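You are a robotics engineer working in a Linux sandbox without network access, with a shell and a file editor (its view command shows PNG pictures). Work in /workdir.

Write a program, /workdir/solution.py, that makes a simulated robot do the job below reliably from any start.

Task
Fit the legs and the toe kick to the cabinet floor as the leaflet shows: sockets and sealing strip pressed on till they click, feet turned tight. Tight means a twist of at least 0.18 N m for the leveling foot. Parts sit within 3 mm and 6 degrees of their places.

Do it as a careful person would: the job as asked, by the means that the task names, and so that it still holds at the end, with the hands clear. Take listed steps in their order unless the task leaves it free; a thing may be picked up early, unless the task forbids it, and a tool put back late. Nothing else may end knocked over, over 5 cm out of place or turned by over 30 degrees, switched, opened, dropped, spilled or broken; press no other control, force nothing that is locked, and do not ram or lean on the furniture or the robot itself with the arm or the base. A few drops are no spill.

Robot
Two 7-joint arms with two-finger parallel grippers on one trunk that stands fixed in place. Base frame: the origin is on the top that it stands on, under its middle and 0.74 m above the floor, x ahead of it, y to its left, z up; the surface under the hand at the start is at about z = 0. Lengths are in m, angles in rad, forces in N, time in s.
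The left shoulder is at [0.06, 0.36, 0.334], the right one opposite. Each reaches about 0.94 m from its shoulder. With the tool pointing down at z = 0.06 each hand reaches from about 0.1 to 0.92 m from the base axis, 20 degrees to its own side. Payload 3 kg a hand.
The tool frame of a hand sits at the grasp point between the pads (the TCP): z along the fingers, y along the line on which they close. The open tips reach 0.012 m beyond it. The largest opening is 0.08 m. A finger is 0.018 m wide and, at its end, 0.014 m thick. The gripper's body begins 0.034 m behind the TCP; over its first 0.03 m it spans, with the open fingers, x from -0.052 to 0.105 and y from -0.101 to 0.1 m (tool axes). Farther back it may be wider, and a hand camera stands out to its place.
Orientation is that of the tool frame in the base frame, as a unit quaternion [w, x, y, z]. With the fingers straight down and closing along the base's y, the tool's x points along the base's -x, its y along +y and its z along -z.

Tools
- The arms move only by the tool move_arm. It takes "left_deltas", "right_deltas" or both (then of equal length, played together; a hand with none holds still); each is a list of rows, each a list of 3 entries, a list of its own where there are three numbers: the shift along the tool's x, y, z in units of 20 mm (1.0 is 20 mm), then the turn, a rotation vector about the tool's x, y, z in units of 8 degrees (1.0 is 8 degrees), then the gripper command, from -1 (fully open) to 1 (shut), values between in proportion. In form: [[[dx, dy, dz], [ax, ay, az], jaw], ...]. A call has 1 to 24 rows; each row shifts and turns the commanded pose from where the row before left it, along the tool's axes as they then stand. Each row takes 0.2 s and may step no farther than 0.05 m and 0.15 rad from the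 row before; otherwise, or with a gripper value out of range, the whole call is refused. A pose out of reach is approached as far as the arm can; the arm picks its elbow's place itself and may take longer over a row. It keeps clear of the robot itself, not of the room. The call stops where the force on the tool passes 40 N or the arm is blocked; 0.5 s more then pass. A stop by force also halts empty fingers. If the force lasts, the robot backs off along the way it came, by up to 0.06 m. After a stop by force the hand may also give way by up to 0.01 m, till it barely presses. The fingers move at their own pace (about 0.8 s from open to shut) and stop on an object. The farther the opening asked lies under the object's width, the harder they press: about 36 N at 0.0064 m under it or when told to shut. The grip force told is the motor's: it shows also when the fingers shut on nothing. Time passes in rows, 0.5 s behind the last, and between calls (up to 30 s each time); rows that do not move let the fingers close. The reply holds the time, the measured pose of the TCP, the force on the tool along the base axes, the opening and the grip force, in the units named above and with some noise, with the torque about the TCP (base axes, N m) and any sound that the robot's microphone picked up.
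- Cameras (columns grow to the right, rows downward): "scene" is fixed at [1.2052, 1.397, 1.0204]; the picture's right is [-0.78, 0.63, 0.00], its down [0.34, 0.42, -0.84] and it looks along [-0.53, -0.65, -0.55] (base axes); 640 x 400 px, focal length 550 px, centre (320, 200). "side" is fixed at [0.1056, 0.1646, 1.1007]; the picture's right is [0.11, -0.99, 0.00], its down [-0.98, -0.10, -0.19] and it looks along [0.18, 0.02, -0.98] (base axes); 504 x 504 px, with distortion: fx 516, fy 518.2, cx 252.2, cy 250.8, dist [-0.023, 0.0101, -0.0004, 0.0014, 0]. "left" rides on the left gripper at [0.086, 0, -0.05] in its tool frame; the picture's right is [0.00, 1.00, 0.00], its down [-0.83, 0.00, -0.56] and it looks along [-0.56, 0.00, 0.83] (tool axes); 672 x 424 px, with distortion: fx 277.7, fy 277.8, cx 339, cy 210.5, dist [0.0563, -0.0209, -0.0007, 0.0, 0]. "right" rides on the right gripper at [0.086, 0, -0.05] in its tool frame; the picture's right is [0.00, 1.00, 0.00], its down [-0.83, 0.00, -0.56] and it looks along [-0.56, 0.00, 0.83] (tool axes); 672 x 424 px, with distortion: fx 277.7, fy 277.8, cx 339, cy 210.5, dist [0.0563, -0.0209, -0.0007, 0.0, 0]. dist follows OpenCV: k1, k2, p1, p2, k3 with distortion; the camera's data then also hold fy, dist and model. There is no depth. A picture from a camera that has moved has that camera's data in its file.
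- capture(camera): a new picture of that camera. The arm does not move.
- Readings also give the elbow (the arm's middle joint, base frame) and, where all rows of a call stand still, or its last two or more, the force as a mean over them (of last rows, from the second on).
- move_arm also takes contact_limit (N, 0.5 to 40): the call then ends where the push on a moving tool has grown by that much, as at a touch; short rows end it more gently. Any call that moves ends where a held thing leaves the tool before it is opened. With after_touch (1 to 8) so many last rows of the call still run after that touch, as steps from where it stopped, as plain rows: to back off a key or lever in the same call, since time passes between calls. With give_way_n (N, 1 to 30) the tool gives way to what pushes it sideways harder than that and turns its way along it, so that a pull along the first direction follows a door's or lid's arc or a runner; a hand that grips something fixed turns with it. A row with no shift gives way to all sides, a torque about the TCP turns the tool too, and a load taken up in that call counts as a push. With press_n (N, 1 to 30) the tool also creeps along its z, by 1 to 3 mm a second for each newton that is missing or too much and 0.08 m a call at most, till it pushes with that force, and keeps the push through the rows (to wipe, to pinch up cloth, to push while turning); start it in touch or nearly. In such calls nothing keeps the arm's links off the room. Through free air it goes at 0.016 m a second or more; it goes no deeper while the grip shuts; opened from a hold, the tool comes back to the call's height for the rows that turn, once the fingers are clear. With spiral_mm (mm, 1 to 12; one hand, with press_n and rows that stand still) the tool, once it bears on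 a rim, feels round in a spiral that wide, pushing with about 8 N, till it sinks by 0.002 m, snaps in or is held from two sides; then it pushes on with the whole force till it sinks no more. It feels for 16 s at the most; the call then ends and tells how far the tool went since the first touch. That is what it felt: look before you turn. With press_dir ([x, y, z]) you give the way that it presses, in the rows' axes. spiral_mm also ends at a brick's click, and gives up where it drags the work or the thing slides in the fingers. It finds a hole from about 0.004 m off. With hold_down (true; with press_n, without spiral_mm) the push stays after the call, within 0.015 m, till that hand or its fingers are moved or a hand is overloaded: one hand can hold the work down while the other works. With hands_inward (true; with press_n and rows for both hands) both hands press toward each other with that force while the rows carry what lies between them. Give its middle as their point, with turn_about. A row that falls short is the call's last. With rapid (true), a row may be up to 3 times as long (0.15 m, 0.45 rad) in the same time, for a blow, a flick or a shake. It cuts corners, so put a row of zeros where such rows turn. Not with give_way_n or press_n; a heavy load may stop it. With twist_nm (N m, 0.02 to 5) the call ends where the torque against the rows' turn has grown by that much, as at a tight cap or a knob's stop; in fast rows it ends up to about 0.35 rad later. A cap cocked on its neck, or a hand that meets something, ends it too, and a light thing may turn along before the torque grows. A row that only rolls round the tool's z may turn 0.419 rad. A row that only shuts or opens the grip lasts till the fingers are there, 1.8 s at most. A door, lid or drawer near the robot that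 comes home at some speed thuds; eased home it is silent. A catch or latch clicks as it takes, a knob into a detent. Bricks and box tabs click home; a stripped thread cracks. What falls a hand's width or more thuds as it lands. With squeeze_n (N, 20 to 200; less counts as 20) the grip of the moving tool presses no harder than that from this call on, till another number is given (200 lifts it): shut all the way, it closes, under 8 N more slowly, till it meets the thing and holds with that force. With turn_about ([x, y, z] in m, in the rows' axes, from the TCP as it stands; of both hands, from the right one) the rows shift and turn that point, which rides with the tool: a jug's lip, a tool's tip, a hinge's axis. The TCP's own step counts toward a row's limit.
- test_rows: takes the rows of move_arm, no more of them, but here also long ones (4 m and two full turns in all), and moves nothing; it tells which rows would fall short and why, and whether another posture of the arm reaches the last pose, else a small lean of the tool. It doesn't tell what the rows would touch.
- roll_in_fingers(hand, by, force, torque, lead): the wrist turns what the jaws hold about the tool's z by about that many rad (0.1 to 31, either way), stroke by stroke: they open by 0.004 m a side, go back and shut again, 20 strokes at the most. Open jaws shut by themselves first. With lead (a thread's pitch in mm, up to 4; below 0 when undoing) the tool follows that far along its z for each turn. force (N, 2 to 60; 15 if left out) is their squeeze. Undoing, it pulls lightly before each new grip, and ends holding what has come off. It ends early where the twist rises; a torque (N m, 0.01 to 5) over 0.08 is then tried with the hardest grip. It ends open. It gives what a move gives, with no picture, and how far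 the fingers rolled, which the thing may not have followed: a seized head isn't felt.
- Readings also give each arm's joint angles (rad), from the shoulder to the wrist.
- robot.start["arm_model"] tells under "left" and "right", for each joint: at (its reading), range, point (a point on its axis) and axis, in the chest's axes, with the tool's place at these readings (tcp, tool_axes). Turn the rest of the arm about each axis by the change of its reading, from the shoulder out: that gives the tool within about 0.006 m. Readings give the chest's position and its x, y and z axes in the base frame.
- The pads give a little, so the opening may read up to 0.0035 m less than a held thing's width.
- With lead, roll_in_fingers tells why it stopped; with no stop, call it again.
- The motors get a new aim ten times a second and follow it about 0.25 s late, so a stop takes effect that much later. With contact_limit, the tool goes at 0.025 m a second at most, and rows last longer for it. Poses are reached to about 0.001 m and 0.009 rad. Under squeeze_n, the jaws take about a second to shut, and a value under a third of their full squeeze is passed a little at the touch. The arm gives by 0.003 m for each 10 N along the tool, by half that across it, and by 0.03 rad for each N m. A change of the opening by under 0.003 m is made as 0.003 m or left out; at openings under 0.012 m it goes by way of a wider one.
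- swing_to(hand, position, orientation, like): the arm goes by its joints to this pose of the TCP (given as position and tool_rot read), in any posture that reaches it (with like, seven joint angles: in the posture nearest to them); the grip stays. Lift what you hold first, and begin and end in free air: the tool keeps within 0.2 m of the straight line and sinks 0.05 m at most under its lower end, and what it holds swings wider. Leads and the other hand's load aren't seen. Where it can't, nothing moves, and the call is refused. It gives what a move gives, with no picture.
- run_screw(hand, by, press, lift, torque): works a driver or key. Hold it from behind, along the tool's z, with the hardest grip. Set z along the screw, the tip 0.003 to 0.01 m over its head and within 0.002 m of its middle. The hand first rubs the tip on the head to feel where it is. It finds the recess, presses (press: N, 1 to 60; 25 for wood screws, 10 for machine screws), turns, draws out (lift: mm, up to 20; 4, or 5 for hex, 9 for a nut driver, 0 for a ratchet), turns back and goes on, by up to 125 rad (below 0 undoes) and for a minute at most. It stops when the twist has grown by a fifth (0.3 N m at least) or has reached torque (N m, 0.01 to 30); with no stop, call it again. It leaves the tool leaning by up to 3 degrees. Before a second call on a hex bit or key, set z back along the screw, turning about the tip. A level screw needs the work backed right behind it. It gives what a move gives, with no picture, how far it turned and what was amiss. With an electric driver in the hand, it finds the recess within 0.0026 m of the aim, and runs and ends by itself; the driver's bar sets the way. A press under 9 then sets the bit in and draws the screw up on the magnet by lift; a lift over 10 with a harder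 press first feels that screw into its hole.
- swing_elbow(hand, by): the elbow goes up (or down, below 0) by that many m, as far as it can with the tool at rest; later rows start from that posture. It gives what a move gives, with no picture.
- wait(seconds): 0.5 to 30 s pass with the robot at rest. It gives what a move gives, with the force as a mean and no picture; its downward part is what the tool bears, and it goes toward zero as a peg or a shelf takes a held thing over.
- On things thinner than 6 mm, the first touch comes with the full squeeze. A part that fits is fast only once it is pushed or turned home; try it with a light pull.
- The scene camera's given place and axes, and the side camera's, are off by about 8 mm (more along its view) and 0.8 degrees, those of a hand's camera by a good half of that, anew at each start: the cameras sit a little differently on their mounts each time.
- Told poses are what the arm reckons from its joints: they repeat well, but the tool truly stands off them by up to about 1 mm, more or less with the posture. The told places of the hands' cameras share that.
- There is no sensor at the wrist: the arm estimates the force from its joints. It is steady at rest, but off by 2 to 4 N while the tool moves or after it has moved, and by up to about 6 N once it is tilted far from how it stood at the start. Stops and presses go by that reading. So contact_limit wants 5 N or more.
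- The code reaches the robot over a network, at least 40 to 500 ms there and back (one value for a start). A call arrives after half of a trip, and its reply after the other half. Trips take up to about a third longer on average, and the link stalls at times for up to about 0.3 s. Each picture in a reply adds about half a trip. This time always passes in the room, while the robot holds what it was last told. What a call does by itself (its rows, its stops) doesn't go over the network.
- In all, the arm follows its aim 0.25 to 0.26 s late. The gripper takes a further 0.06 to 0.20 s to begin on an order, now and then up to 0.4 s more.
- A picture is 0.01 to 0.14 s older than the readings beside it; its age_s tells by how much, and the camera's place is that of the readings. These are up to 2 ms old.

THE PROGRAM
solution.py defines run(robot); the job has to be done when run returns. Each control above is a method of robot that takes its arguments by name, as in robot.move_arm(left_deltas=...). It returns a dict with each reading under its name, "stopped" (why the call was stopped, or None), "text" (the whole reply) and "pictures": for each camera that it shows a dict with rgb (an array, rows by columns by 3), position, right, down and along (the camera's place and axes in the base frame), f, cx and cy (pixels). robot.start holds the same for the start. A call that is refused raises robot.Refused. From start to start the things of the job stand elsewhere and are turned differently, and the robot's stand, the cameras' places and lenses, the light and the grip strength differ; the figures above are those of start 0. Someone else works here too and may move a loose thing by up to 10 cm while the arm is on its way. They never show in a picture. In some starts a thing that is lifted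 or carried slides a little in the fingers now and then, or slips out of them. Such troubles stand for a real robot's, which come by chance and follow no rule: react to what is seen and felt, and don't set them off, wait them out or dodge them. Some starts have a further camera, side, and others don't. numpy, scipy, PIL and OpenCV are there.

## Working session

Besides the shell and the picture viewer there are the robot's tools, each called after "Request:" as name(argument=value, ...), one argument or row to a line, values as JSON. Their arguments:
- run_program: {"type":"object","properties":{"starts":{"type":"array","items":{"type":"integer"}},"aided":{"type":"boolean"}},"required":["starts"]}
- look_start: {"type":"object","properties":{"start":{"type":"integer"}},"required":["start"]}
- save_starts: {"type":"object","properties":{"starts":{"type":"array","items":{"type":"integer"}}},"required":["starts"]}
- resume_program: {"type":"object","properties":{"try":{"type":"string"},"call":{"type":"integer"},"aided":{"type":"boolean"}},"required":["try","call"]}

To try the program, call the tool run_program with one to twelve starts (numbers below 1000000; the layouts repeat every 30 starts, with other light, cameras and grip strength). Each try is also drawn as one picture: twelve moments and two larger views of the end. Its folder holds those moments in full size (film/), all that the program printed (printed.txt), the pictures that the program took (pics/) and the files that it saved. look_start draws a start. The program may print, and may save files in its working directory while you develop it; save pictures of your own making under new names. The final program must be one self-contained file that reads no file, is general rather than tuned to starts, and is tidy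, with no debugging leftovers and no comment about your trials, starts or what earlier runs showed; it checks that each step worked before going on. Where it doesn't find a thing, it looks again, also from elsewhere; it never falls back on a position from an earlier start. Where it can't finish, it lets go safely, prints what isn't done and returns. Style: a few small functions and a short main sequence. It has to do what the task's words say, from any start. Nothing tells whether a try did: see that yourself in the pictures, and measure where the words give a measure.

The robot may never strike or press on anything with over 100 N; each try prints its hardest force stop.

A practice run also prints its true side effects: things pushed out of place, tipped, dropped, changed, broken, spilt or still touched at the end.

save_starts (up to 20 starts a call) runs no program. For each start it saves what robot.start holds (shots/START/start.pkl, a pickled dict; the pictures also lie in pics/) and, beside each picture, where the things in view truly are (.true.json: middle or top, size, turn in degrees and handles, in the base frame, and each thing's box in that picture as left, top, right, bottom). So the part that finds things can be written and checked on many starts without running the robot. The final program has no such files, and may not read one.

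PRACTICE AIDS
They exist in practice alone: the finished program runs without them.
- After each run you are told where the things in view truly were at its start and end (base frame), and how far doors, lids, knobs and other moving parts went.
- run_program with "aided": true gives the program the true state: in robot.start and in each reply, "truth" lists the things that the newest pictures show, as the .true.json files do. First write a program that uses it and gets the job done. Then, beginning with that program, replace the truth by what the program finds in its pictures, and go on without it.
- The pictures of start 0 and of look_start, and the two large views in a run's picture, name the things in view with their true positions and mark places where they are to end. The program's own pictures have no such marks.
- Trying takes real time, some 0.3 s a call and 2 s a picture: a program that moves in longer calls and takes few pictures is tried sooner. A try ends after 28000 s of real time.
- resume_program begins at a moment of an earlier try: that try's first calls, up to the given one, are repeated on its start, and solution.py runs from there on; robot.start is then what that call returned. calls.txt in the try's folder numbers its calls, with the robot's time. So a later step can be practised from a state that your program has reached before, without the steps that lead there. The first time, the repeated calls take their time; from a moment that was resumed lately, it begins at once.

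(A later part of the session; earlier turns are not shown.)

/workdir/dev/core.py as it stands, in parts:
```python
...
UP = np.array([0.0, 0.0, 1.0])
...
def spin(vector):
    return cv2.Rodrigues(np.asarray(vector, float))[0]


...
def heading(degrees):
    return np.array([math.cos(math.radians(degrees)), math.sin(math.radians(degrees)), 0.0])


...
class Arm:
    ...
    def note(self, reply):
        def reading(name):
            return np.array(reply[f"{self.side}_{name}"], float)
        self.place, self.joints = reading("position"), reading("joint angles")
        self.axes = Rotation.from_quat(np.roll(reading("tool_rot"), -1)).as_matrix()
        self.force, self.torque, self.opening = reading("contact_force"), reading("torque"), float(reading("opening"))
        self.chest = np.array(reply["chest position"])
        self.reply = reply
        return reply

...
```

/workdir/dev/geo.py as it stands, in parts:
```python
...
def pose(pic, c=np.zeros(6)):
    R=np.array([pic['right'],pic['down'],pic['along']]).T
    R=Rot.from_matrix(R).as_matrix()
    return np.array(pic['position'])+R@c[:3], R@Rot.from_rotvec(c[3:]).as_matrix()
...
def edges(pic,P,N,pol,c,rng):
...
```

View /tmp/a.png

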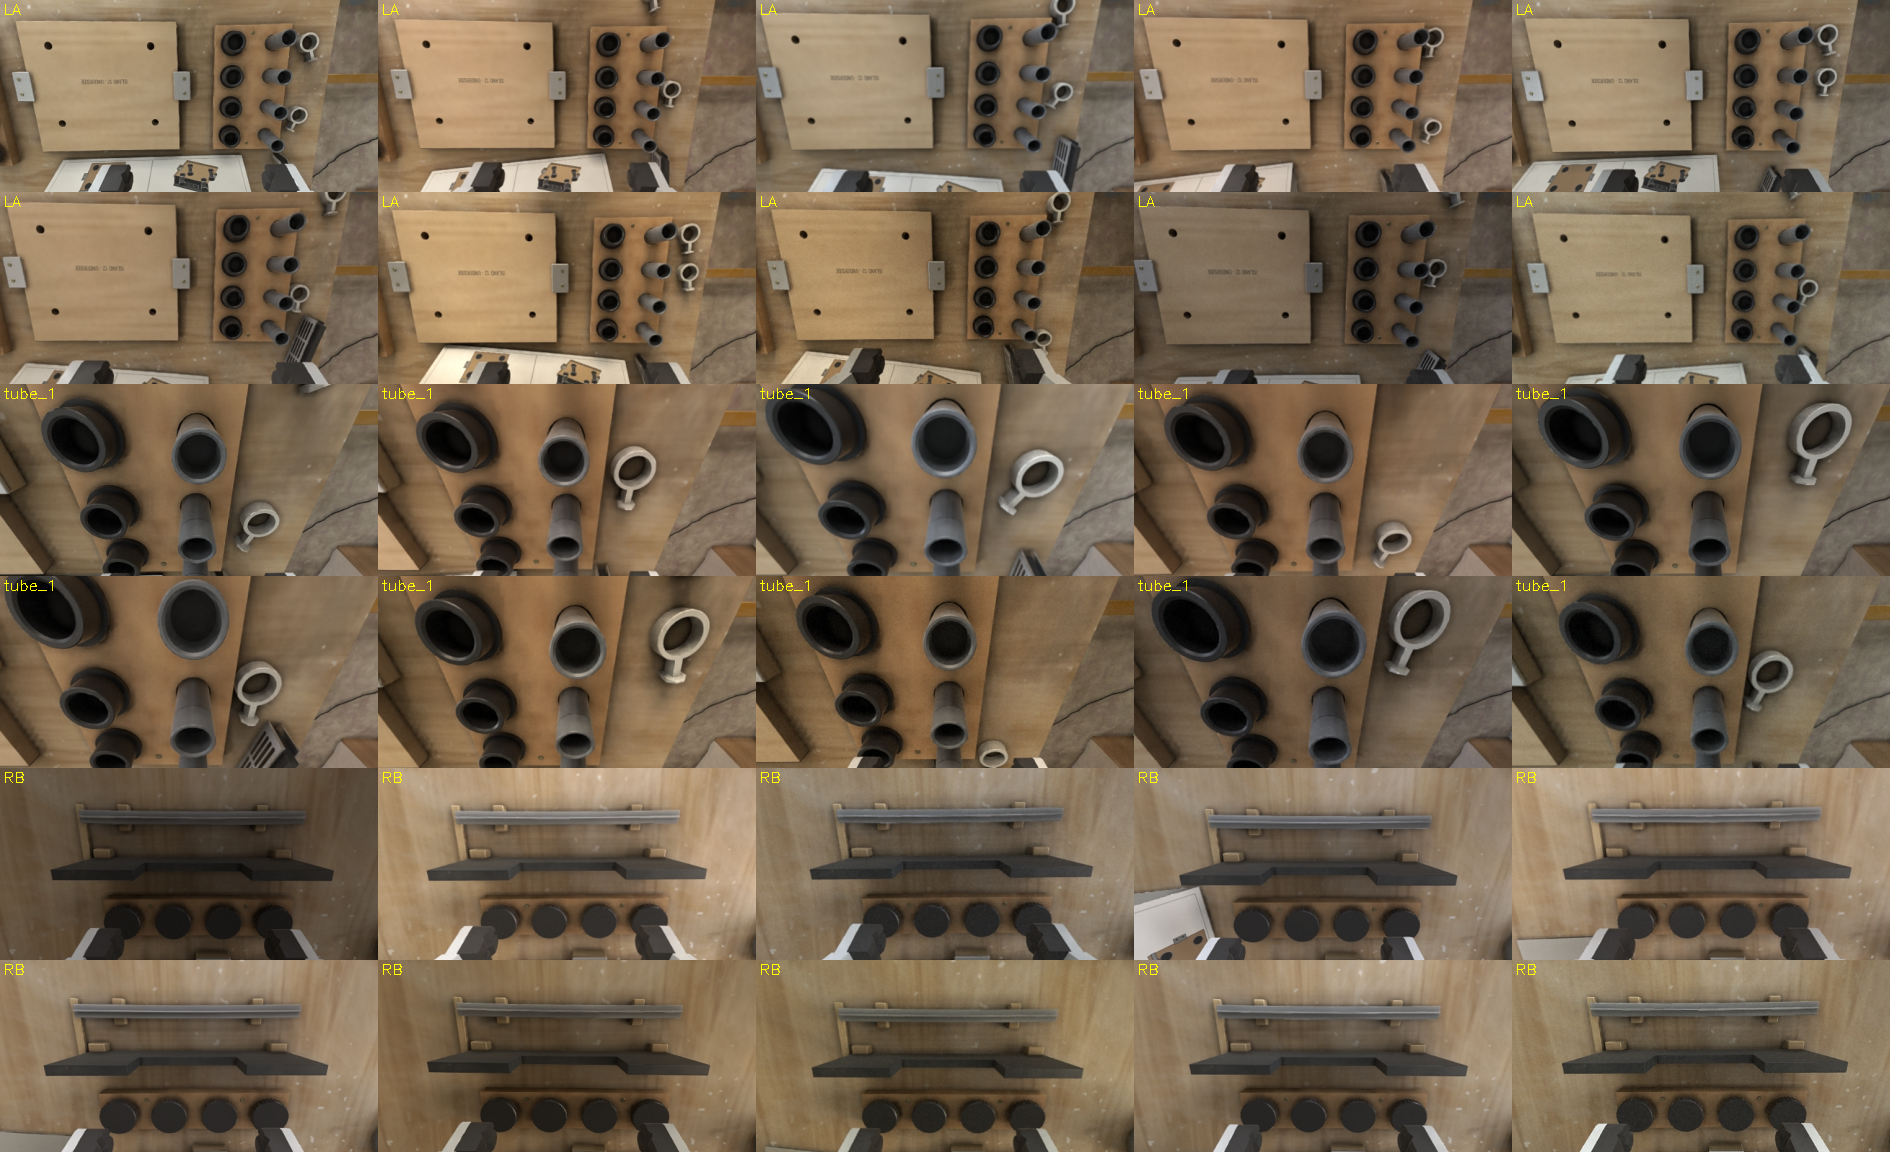

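```bash
cd /workdir/dev; cat > vis.py <<'EOF'
def circle(radius, z, sign=0, count=36):
    """Edge points of a level circle as rows of place, direction and sign (1: brighter inside, -1: darker, 0: either)."""
    ways = np.array([heading(360 * i / count) for i in range(count)])
    return np.c_[ways * radius + UP * z, np.cross(UP, ways), np.full(count, sign)]


def line(start, end, sign=0, gap=0.004):
    """Edge points of a straight edge; its inside is on the left."""
    start, way = np.array(start), np.subtract(end, start)
    count = max(4, round(np.linalg.norm(way) / gap))
    return np.array([[*start + way * (i + 0.5) / count, *way / np.linalg.norm(way), sign] for i in range(count)])


def oblong(x0, x1, half, z, sign=0):
    corners = [(x0, -half, z), (x1, -half, z), (x1, half, z), (x0, half, z)]
    return np.vstack([line(corners[i - 1], corners[i], sign, gap=0.002 if i % 2 == 0 else 0.008) for i in range(4)])


class Pose:
    def __init__(self, place, axes=np.eye(3)):
        self.place, self.axes = np.array(place, float), axes

    def __matmul__(self, inner):
        return Pose(self(inner.place), self.axes @ inner.axes)

    def __call__(self, points):
        return self.place + np.asarray(points) @ self.axes.T

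    def inverse(self):
        return Pose(-self.place @ self.axes, self.axes.T)

    def nudged(self, change):
        return self @ Pose(change[:3], spin(change[3:6]))

    @property
    def yaw(self):
        return math.degrees(math.atan2(self.axes[1, 0], self.axes[0, 0]))


def upright(place, yaw=0.0):
    return Pose(place, spin(UP * math.radians(yaw)))


class Picture:
    def __init__(self, shot, mount=np.zeros(6)):
        axes = Rotation.from_matrix(np.array([shot["right"], shot["down"], shot["along"]]).T).as_matrix()
        self.told = Pose(shot["position"], axes)
        self.eye = self.told.nudged(mount)
        self.lens = np.array([shot["f"], shot.get("fy", shot["f"])]), np.array([shot["cx"], shot["cy"]]), shot.get("dist", np.zeros(5))
        red, green, blue = cv2.split(cv2.GaussianBlur(shot["rgb"].astype(np.float32), (0, 0), 0.7))
        self.light = (red + green + blue) / 3
        self.cool = cv2.GaussianBlur((blue - red) / (self.light + 20), (0, 0), 0.8)

    def pixels(self, points):
        focal, centre, (k1, k2, p1, p2, _) = self.lens
        seen = self.eye.inverse()(points)
        x, y = np.clip(seen[..., :2] / np.maximum(seen[..., 2:], 1e-3), -1.5, 1.5).T
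        square = x * x + y * y
        bend = 1 + k1 * square + k2 * square ** 2 + 2 * p1 * y + 2 * p2 * x
        return np.array([x * bend + p2 * square, y * bend + p1 * square]).T * focal + centre

    def read(self, layer, pixels):
        return cv2.remap(layer, pixels.astype(np.float32), None, cv2.INTER_CUBIC, borderMode=cv2.BORDER_REPLICATE)

    def crossings(self, edges, pose, reach):
        """Where the picture's edges cross the model's, the normals there and how distinct they are (0 to 1)."""
        pixels = self.pixels(pose(edges[:, :3]))
        along = self.pixels(pose(edges[:, :3] + 1e-4 * edges[:, 3:6])) - pixels
        inward = along[:, ::-1] * [1, -1] / (np.linalg.norm(along, axis=1, keepdims=True) + 1e-12)
        steps = np.arange(-reach - 1, reach + 1.1, 0.5)
        light = self.read(self.light, pixels[:, None] + steps[:, None] * inward[:, None])
        rise = (light[:, 2:] - light[:, :-2]) / (light.mean(1, keepdims=True) + 20)
        rise = np.where(edges[:, 6:] == 0, abs(rise), rise * edges[:, 6:])
        before, peak, after = rise[:, :-2], rise[:, 1:-1], rise[:, 2:]
        merit = np.where((peak >= before) & (peak >= after), peak, 0) * np.exp(-0.5 * (steps[2:-2] / reach) ** 2)
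        best = np.arange(len(edges)), merit.argmax(1)
        offset = steps[2:-2][best[1]] + 0.25 * (before - after)[best] / np.minimum((before + after - 2 * peak)[best], -1e-6)
        inside = (abs(pixels / self.light.shape[::-1] - 0.5) < 0.495).all(1)
        return pixels + np.clip(offset, -reach, reach)[:, None] * inward, inward, inside * np.clip(merit[best] / 0.04, 0, 1)

    def search(self, edges, middle, reach, yaws=(0,), grain=0.002):
        """Poses of an upright part within reach of a point, the likeliest first, each with its score."""
        rim = math.ceil(np.linalg.norm(edges[:, :2], axis=1).max() / grain) + 1
        half = math.ceil(reach / grain)
        ticks = np.arange(-half - rim, half + rim + 1) * grain
        ground = np.dstack(np.meshgrid(ticks, ticks, [0.0], indexing="ij")) + middle
        smooth = cv2.GaussianBlur(self.light, (0, 0), 0.4 * grain * self.lens[0][0] / np.linalg.norm(self.eye.place - middle))
        slopes = {}
        for z in set(edges[:, 2]):
            view = np.log(self.read(smooth, self.pixels(ground + UP * z)).clip(0) + 20)
            slope = np.dstack([cv2.Sobel(view, -1, 0, 1), cv2.Sobel(view, -1, 1, 0)]) / 8
            slopes[z] = slope / np.hypot(np.linalg.norm(slope, axis=2, keepdims=True), 0.03)
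        scores = np.zeros((len(yaws), 2 * half + 1, 2 * half + 1), np.float32)
        for score, yaw in zip(scores, yaws):
            turn = upright(np.zeros(3), yaw)
            for point, inward, sign in zip(turn(edges[:, :3]), turn(np.cross(UP, edges[:, 3:6])), edges[:, 6]):
                i, j = np.round(point[:2] / grain).astype(int) + rim
                rise = slopes[min(slopes, key=lambda z: abs(z - point[2]))][i:i + 2 * half + 1, j:j + 2 * half + 1] @ inward[:2].astype(np.float32)
                score += (rise * sign if sign else abs(rise) - 0.3) / len(edges)
        best, found = scores.max(0), []
        peaks = np.argwhere(best == cv2.dilate(best, np.ones((9, 9))))
        for i, j in sorted(peaks, key=lambda peak: -best[tuple(peak)])[:12]:
            found.append((upright(ground[i + rim, j + rim], yaws[scores[:, i, j].argmax()]), best[i, j]))
        return found


def settle(models, start, reaches=(5, 3, 2, 1.5)):
    """Changes the numbers till the edges of models(numbers), rows of picture, edges and pose, lie on the pictures' edges."""
    numbers = np.array(start, float)
    for reach in reaches:
        found = [picture.crossings(edges, pose, reach) for picture, edges, pose in models(numbers)]
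        pixels, inward, weight = map(np.concatenate, zip(*found))

        def misses(numbers):
            drawn = np.vstack([picture.pixels(pose(edges[:, :3])) for picture, edges, pose in models(numbers)])
            return ((drawn - pixels) * inward).sum(1)
        for _ in range(3):
            miss = misses(numbers)
            rates = np.array([misses(numbers + step) - miss for step in np.eye(len(numbers)) * 1e-6]).T / 1e-6
            trust = weight / (1 + (4 * miss / reach) ** 2)
            numbers -= np.linalg.solve(rates.T * trust @ rates + 10 * np.eye(len(numbers)), rates.T * trust @ miss)
    return numbers, np.mean(weight * (abs(misses(numbers)) < 0.8))


def fit(pictures, edges, pose, free=(0, 1, 5), **options):
    """The pose that fits the pictures best, changed along and about its free axes, and the share of its edges that are seen."""
    ways = np.eye(6)[list(free)]
    change, share = settle(lambda change: [(picture, edges, pose.nudged(change @ ways)) for picture in pictures], np.zeros(len(free)), **options)
    return pose.nudged(change @ ways), share


def calibrate(pictures, floor):
    """The camera's error on its mount and the floor's pose, from several views of the holes."""
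    def models(numbers):
        for picture in pictures:
            picture.eye = picture.told.nudged(numbers[:6])
        return [(picture, HOLE_EDGES, floor.nudged([*numbers[6:9], 0, 0, numbers[9]])) for picture in pictures]
    numbers, share = settle(models, np.zeros(10), reaches=(9, 7, 5, 3, 2, 1.5))
    return numbers[:6], models(numbers)[0][2], share


LEGS = np.array([[0.08, -0.1, 0], [-0.08, -0.1, 0], [0.08, 0.1, 0], [-0.08, 0.1, 0]])
HOLE_EDGES = np.vstack([circle(0.0075, 0.018, -1, 20) + [*leg, 0, 0, 0, 0] for leg in LEGS])
EOF
cat > ld.py <<'EOF'
import pickle,glob,time,sys
exec(open('/workdir/dev/core.py').read().split('class Arm')[0]); exec(open('/workdir/dev/vis.py').read())
np.set_printoptions(precision=2,suppress=True,linewidth=200)
import geo
def load(f): return pickle.load(open(f,'rb'))
STARTS=[1,3,5,7,9,10,14,16,17,19]
def shot(s,n): return load(f'/workdir/runs/043_start{s}/{n}.pkl')
EOF
cat > v1.py <<'EOF'
from ld import *
cal={}
for s in STARTS:
  for a in 'LR':
    t=time.time()
    P=[Picture(shot(s,f'{a}c{i}')) for i in range(6)]
    first=Picture(shot(s,'LA')) if a=='L' else P[0]
    f=first.search(HOLE_EDGES,np.array([0.35,0.2,0]),0.15,range(-90,90,2),0.003)
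    t1=time.time()-t
    m,floor,share=calibrate(P,f[0][0]); cal[s,a]=m
    print(s,a,'%.2f %.2f'%(f[0][1],f[1][1]),f[0][0].place*1000,m*1000,floor.place*1000,'%.2f %.2f t %.1f %.1f'%(floor.yaw,share,t1,time.time()-t))
pickle.dump(cal,open('cal.pkl','wb'))
EOF
python3 v1.py
```

```text
1 L 0.96 0.64 [347. 203.   0.] [-2.1  -2.84 -6.69  1.8  -5.16 12.53] [342.1  196.76   0.11] -0.48 1.00 t 0.3 0.4
1 R 0.96 0.64 [341. 197.   0.] [-2.27  2.04  3.23  1.48  5.66 -6.16] [342.87 194.87   0.01] -0.18 0.95 t 0.4 0.5
3 L 0.81 0.62 [344. 200.   0.] [  2.88  -3.99 -11.53  -4.3   -1.06  -2.77] [341.56 196.83  -1.07] -0.20 1.00 t 0.3 0.3
3 R 0.98 0.62 [341. 191.   0.] [ 0.2   3.14  1.03  4.15  9.27 -3.44] [343.29 195.36   0.18] 0.58 0.91 t 0.3 0.4
5 L 0.96 0.58 [338. 194.   0.] [  1.63  -3.07   7.21 -16.29  -3.05  -3.7 ] [342.55 196.94  -0.04] 0.43 0.90 t 0.3 0.4
5 R 0.98 0.64 [335. 200.   0.] [-4.21  4.07  3.64 -2.89 -1.05  4.21] [341.71 195.94   0.02] 0.14 0.94 t 0.3 0.4
7 L 0.98 0.65 [344. 194.   0.] [ 0.03 -2.71 -2.34 -3.99  5.24 -0.15] [342.21 194.05  -0.88] 0.10 0.99 t 0.3 0.4
7 R 0.99 0.63 [347. 185.   0.] [ 7.21 -4.22 -0.74 -2.77  2.98  1.65] [343.52 194.11   0.07] -0.07 0.96 t 0.2 0.3
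9 L 0.97 0.65 [344. 197.   0.] [-1.89 -1.98  4.23 -0.46 -7.88  8.6 ] [340.98 195.11  -0.59] -0.11 0.99 t 0.2 0.3
9 R 0.95 0.75 [338. 197.   0.] [-0.68  2.88  6.74 -3.33 -6.82  7.46] [342.09 194.16  -0.72] -0.21 0.94 t 0.3 0.3
10 L 0.90 0.64 [341. 191.   0.] [ 0.73  1.43 13.88 -0.52 -9.31 -4.07] [344.23 194.32  -0.53] 0.01 0.91 t 0.3 0.4
10 R 0.97 0.57 [344. 191.   0.] [ 3.24 -1.54  3.74  0.15  8.6  -0.88] [343.63 195.91   0.4 ] 0.04 0.96 t 0.3 0.4
14 L 0.98 0.62 [344. 197.   0.] [-4.33 -5.69 -2.65 -3.15  0.75 -0.93] [340.64 193.31  -0.41] -0.09 0.99 t 0.3 0.3
14 R 0.96 0.63 [341. 191.   0.] [ 1.15  0.87  3.19  2.55  2.36 -8.37] [343.27 193.86  -0.59] -0.13 0.96 t 0.3 0.4
16 L 0.92 0.64 [344. 200.   0.] [ -1.42   0.43  -7.85  -1.98   7.19 -16.71] [344.63 195.08  -0.77] 1.18 0.99 t 0.3 0.4
16 R 0.93 0.62 [347. 197.   0.] [-0.55 -5.76 -4.46 -3.24  1.07 -2.41] [342.68 195.27  -0.45] 0.00 0.95 t 0.3 0.4
17 L 0.85 0.63 [344. 188.   0.] [-3.97 -4.91  9.11 -0.68  9.72  4.35] [342.65 194.11  -0.89] -0.46 0.98 t 0.3 0.4
17 R 0.98 0.65 [344. 197.   0.] [-2.23 -1.85  0.12  1.33 -0.24 -1.3 ] [342.89 194.28  -0.67] -0.25 0.96 t 0.3 0.4
19 L 0.93 0.62 [350. 203.   0.] [-3.46 -1.53 -6.86 12.1  -4.36 -2.41] [342.65 193.57  -1.46] 0.15 0.94 t 0.3 0.4
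19 R 0.96 0.58 [341. 197.   0.] [ 0.39  1.    4.3  -3.33 -4.2   5.21] [343.69 195.26   0.86] 0.11 0.94 t 0.3 0.4
```

```bash
cd /workdir; ls; ls dev; cat dev/core.py; cat dev/vis.py
```

```text
dev
pics
runs
shots
solution.py
start0
tools_truth.py
base.py
c1.py
cal.pkl
cal0.pkl
core.py
dbg.py
e1.py
e10.py
e11.py
e12.py
e13.py
e14.py
e15.py
e16.py
e17.py
e18.py
e19.py
e2.py
e3.py
e4.py
e5.py
e6.py
e7.py
e8.py
e9.py
f1.py
f2.py
f3.py
f4.py
f5.py
f6.py
f7.py
g1.py
g2.py
g3.py
g4.py
geo.py
k1.py
k2.py
k3.py
kin.py
ld.py
mont.py
s1.py
s2.py
t1.py
t2.py
t3.py
t4.py
t5.py
t6.py
t7.py
t8.py
t9.py
v1.py
vis.py
import math

import cv2
import numpy as np
from scipy.ndimage import gaussian_filter, map_coordinates
from scipy.optimize import least_squares
from scipy.spatial.transform import Rotation

UP = np.array([0.0, 0.0, 1.0])


class Trouble(Exception):
    """A step did not go as it should."""


def spin(vector):
    return cv2.Rodrigues(np.asarray(vector, float))[0]


def turn_of(matrix):
    return Rotation.from_matrix(matrix).as_rotvec()


def heading(degrees):
    return np.array([math.cos(math.radians(degrees)), math.sin(math.radians(degrees)), 0.0])


def facing(yaw, lean=0.0):
    """Tool axes with the fingers down; the wrist leans toward yaw, away from the hand's camera."""
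    return spin(UP * math.radians(yaw)) @ spin([0, math.radians(lean), 0]) @ np.diag([-1.0, 1.0, -1.0])


def at(point, z):
    return np.array([point[0], point[1], z])


class Arm:
    def __init__(self, robot, side):
        self.robot, self.side, self.jaw = robot, side, -1.0
        self.model = {key: np.array(value) for key, value in robot.start["arm_model"][side].items()}
        self.note(robot.start)
        self.aim, self.aim_axes = self.place, self.axes

    def note(self, reply):
        def reading(name):
            return np.array(reply[f"{self.side}_{name}"], float)
        self.place, self.joints = reading("position"), reading("joint angles")
        self.axes = Rotation.from_quat(np.roll(reading("tool_rot"), -1)).as_matrix()
        self.force, self.torque, self.opening = reading("contact_force"), reading("torque"), float(reading("opening"))
        self.chest = np.array(reply["chest position"])
        self.reply = reply
        return reply

    def forward(self, joints):
        """The tool's place and axes at these joint angles, and how each joint moves the tool."""
        axes, shift, lines, points = np.eye(3), self.chest, [], []
        for axis, point, angle in zip(self.model["axis"], self.model["point"], joints - self.model["at"]):
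            lines.append(axes @ axis)
            points.append(axes @ point + shift)
            axes = axes @ spin(axis * angle)
            shift = points[-1] - axes @ point
        place = axes @ self.model["tcp"] + shift
        return place, axes @ self.model["tool_axes"].T, np.c_[np.cross(lines, place - points), 0.2 * np.array(lines)].T

    def posture(self, place, axes):
        """Joint angles for a pose, elbow up, and how far they stay from their ends (below 0: out of reach)."""
        low, high = self.model["range"].T
        mirror = 1 if self.side == "right" else -1
        bearing = math.atan2(*(place - self.model["point"][0])[1::-1])
        roll = mirror * (bearing - math.atan2(-axes[0, 1], axes[1, 1]))
        easy = np.array([mirror * bearing, 0.3, 0, 2.2, 0, 1, 0])
        found = []
        for wrist, last in ((0, (roll + 3.93) % (2 * math.pi) - 3.93), (1.5, 0), (-1.5, 0)):
            joints = easy + [0, 0, 0, 0, wrist, 0, last]
            for _ in range(25):
                got, got_axes, rates = self.forward(joints)
                crowding = np.clip(joints, low + 0.5, high - 0.5) - joints
                pull = np.array([1, 0, 1, 0, 0.3, 0, 0]) / 1000
                miss = np.r_[place - got, 0.2 * turn_of(axes @ got_axes.T), pull * (easy - joints), 0.004 * crowding]
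                step = np.linalg.lstsq(np.r_[rates, np.diag(pull), np.diag(0.004 * (crowding != 0) + 0.001)], miss, rcond=None)[0]
                joints = np.clip(joints + step / max(1, abs(step).max() / 0.4), low, high)
            room = np.minimum(joints - low, high - joints).min()
            found.append((miss @ miss, joints, room if np.linalg.norm(miss[:6]) < 0.001 else -1))
        return min(found, key=lambda option: option[0])[1:]

    def swing(self, place, axes):
        joints, _ = self.posture(place, axes)
        try:
            self.note(self.robot.swing_to(hand=self.side, position=list(map(float, place)), like=joints.tolist(),
                                          orientation=np.roll(Rotation.from_matrix(axes).as_quat(), 1).tolist()))
            self.aim, self.aim_axes = np.array(place), axes
        except self.robot.Refused:
            print('swing refused',place); self.move(place, axes)
        if self.reply["stopped"]:
            self.aim, self.aim_axes = self.place, self.axes
            raise Trouble(f"the {self.side} arm met something on its way")

    def play(self, rows, **options):
        self.note(self.robot.move_arm(**{f"{self.side}_deltas": rows}, **options))
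        for shift, turn, _ in rows:
            self.aim = self.aim + self.aim_axes @ shift * 0.02
            self.aim_axes = self.aim_axes @ spin(np.radians(8) * np.array(turn))
        if self.reply["stopped"] or "press_n" in options or "out of reach" in self.reply["text"]:
            self.aim, self.aim_axes = self.place, self.axes
        if "out of reach" in self.reply["text"]:
            raise Trouble(f"the {self.side} arm fell short: "+self.reply["text"])
        return not self.reply["stopped"]

    def move(self, place, axes=None, step=0.03, **options):
        """A straight move; False where a touch or a force ended it."""
        turn = turn_of(self.aim_axes.T @ (self.aim_axes if axes is None else axes))
        shift = self.aim_axes.T @ (place - self.aim)
        count = max(1, math.ceil(np.linalg.norm(shift) / step), math.ceil(np.linalg.norm(turn) / 0.13))
        rows = [[(spin(-turn * i / count) @ shift / count / 0.02).tolist(), (turn / count / np.radians(8)).tolist(), self.jaw]
                for i in range(count)]
        return all(self.play(rows[i:i + 24], **options) for i in range(0, count, 24))

    def grip(self, width):
        self.jaw = 1 - width / 0.04
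        self.move(self.aim)
        return self.opening

    def roll(self, degrees, **options):
        count = math.ceil(abs(degrees) / 20)
        return self.play([[[0, 0, 0], [0, 0, degrees / count / 8], self.jaw]] * count, **options)
def circle(radius, z, sign=0, count=36):
    """Edge points of a level circle as rows of place, direction and sign (1: brighter inside, -1: darker, 0: either)."""
    ways = np.array([heading(360 * i / count) for i in range(count)])
    return np.c_[ways * radius + UP * z, np.cross(UP, ways), np.full(count, sign)]


def line(start, end, sign=0, gap=0.004):
    """Edge points of a straight edge; its inside is on the left."""
    start, way = np.array(start), np.subtract(end, start)
    count = max(4, round(np.linalg.norm(way) / gap))
    return np.array([[*start + way * (i + 0.5) / count, *way / np.linalg.norm(way), sign] for i in range(count)])


def oblong(x0, x1, half, z, sign=0):
    corners = [(x0, -half, z), (x1, -half, z), (x1, half, z), (x0, half, z)]
    return np.vstack([line(corners[i - 1], corners[i], sign, gap=0.002 if i % 2 == 0 else 0.008) for i in range(4)])


class Pose:
    def __init__(self, place, axes=np.eye(3)):
        self.place, self.axes = np.array(place, float), axes

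    def __matmul__(self, inner):
        return Pose(self(inner.place), self.axes @ inner.axes)

    def __call__(self, points):
        return self.place + np.asarray(points) @ self.axes.T

    def inverse(self):
        return Pose(-self.place @ self.axes, self.axes.T)

    def nudged(self, change):
        return self @ Pose(change[:3], spin(change[3:6]))

    @property
    def yaw(self):
        return math.degrees(math.atan2(self.axes[1, 0], self.axes[0, 0]))


def upright(place, yaw=0.0):
    return Pose(place, spin(UP * math.radians(yaw)))


class Picture:
    def __init__(self, shot, mount=np.zeros(6)):
        axes = Rotation.from_matrix(np.array([shot["right"], shot["down"], shot["along"]]).T).as_matrix()
        self.told = Pose(shot["position"], axes)
        self.eye = self.told.nudged(mount)
        self.lens = np.array([shot["f"], shot.get("fy", shot["f"])]), np.array([shot["cx"], shot["cy"]]), shot.get("dist", np.zeros(5))
        red, green, blue = cv2.split(cv2.GaussianBlur(shot["rgb"].astype(np.float32), (0, 0), 0.7))
        self.light = (red + green + blue) / 3
        self.cool = cv2.GaussianBlur((blue - red) / (self.light + 20), (0, 0), 0.8)

    def pixels(self, points):
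        focal, centre, (k1, k2, p1, p2, _) = self.lens
        seen = self.eye.inverse()(points)
        x, y = np.clip(seen[..., :2] / np.maximum(seen[..., 2:], 1e-3), -1.5, 1.5).T
        square = x * x + y * y
        bend = 1 + k1 * square + k2 * square ** 2 + 2 * p1 * y + 2 * p2 * x
        return np.array([x * bend + p2 * square, y * bend + p1 * square]).T * focal + centre

    def read(self, layer, pixels):
        return cv2.remap(layer, pixels.astype(np.float32), None, cv2.INTER_CUBIC, borderMode=cv2.BORDER_REPLICATE)

    def crossings(self, edges, pose, reach):
        """Where the picture's edges cross the model's, the normals there and how distinct they are (0 to 1)."""
        pixels = self.pixels(pose(edges[:, :3]))
        along = self.pixels(pose(edges[:, :3] + 1e-4 * edges[:, 3:6])) - pixels
        inward = along[:, ::-1] * [1, -1] / (np.linalg.norm(along, axis=1, keepdims=True) + 1e-12)
        steps = np.arange(-reach - 1, reach + 1.1, 0.5)
        light = self.read(self.light, pixels[:, None] + steps[:, None] * inward[:, None])
        rise = (light[:, 2:] - light[:, :-2]) / (light.mean(1, keepdims=True) + 20)
        rise = np.where(edges[:, 6:] == 0, abs(rise), rise * edges[:, 6:])
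        before, peak, after = rise[:, :-2], rise[:, 1:-1], rise[:, 2:]
        merit = np.where((peak >= before) & (peak >= after), peak, 0) * np.exp(-0.5 * (steps[2:-2] / reach) ** 2)
        best = np.arange(len(edges)), merit.argmax(1)
        offset = steps[2:-2][best[1]] + 0.25 * (before - after)[best] / np.minimum((before + after - 2 * peak)[best], -1e-6)
        inside = (abs(pixels / self.light.shape[::-1] - 0.5) < 0.495).all(1)
        return pixels + np.clip(offset, -reach, reach)[:, None] * inward, inward, inside * np.clip(merit[best] / 0.04, 0, 1)

    def search(self, edges, middle, reach, yaws=(0,), grain=0.002):
        """Poses of an upright part within reach of a point, the likeliest first, each with its score."""
        rim = math.ceil(np.linalg.norm(edges[:, :2], axis=1).max() / grain) + 1
        half = math.ceil(reach / grain)
        ticks = np.arange(-half - rim, half + rim + 1) * grain
        ground = np.dstack(np.meshgrid(ticks, ticks, [0.0], indexing="ij")) + middle
        smooth = cv2.GaussianBlur(self.light, (0, 0), 0.4 * grain * self.lens[0][0] / np.linalg.norm(self.eye.place - middle))
        slopes = {}
        for z in set(edges[:, 2]):
            view = np.log(self.read(smooth, self.pixels(ground + UP * z)).clip(0) + 20)
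            slope = np.dstack([cv2.Sobel(view, -1, 0, 1), cv2.Sobel(view, -1, 1, 0)]) / 8
            slopes[z] = slope / np.hypot(np.linalg.norm(slope, axis=2, keepdims=True), 0.03)
        scores = np.zeros((len(yaws), 2 * half + 1, 2 * half + 1), np.float32)
        for score, yaw in zip(scores, yaws):
            turn = upright(np.zeros(3), yaw)
            for point, inward, sign in zip(turn(edges[:, :3]), turn(np.cross(UP, edges[:, 3:6])), edges[:, 6]):
                i, j = np.round(point[:2] / grain).astype(int) + rim
                rise = slopes[min(slopes, key=lambda z: abs(z - point[2]))][i:i + 2 * half + 1, j:j + 2 * half + 1] @ inward[:2].astype(np.float32)
                score += (rise * sign if sign else abs(rise) - 0.3) / len(edges)
        best, found = scores.max(0), []
        peaks = np.argwhere(best == cv2.dilate(best, np.ones((9, 9))))
        for i, j in sorted(peaks, key=lambda peak: -best[tuple(peak)])[:12]:
            found.append((upright(ground[i + rim, j + rim], yaws[scores[:, i, j].argmax()]), best[i, j]))
        return found


def settle(models, start, reaches=(5, 3, 2, 1.5)):
    """Changes the numbers till the edges of models(numbers), rows of picture, edges and pose, lie on the pictures' edges."""
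    numbers = np.array(start, float)
    for reach in reaches:
        found = [picture.crossings(edges, pose, reach) for picture, edges, pose in models(numbers)]
        pixels, inward, weight = map(np.concatenate, zip(*found))

        def misses(numbers):
            drawn = np.vstack([picture.pixels(pose(edges[:, :3])) for picture, edges, pose in models(numbers)])
            return ((drawn - pixels) * inward).sum(1)
        for _ in range(3):
            miss = misses(numbers)
            rates = np.array([misses(numbers + step) - miss for step in np.eye(len(numbers)) * 1e-6]).T / 1e-6
            trust = weight / (1 + (4 * miss / reach) ** 2)
            numbers -= np.linalg.solve(rates.T * trust @ rates + 10 * np.eye(len(numbers)), rates.T * trust @ miss)
    return numbers, np.mean(weight * (abs(misses(numbers)) < 0.8))


def fit(pictures, edges, pose, free=(0, 1, 5), **options):
    """The pose that fits the pictures best, changed along and about its free axes, and the share of its edges that are seen."""
    ways = np.eye(6)[list(free)]
    change, share = settle(lambda change: [(picture, edges, pose.nudged(change @ ways)) for picture in pictures], np.zeros(len(free)), **options)
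    return pose.nudged(change @ ways), share


def calibrate(pictures, floor):
    """The camera's error on its mount and the floor's pose, from several views of the holes."""
    def models(numbers):
        for picture in pictures:
            picture.eye = picture.told.nudged(numbers[:6])
        return [(picture, HOLE_EDGES, floor.nudged([*numbers[6:9], 0, 0, numbers[9]])) for picture in pictures]
    numbers, share = settle(models, np.zeros(10), reaches=(9, 7, 5, 3, 2, 1.5))
    return numbers[:6], models(numbers)[0][2], share


LEGS = np.array([[0.08, -0.1, 0], [-0.08, -0.1, 0], [0.08, 0.1, 0], [-0.08, 0.1, 0]])
HOLE_EDGES = np.vstack([circle(0.0075, 0.018, -1, 20) + [*leg, 0, 0, 0, 0] for leg in LEGS])
```

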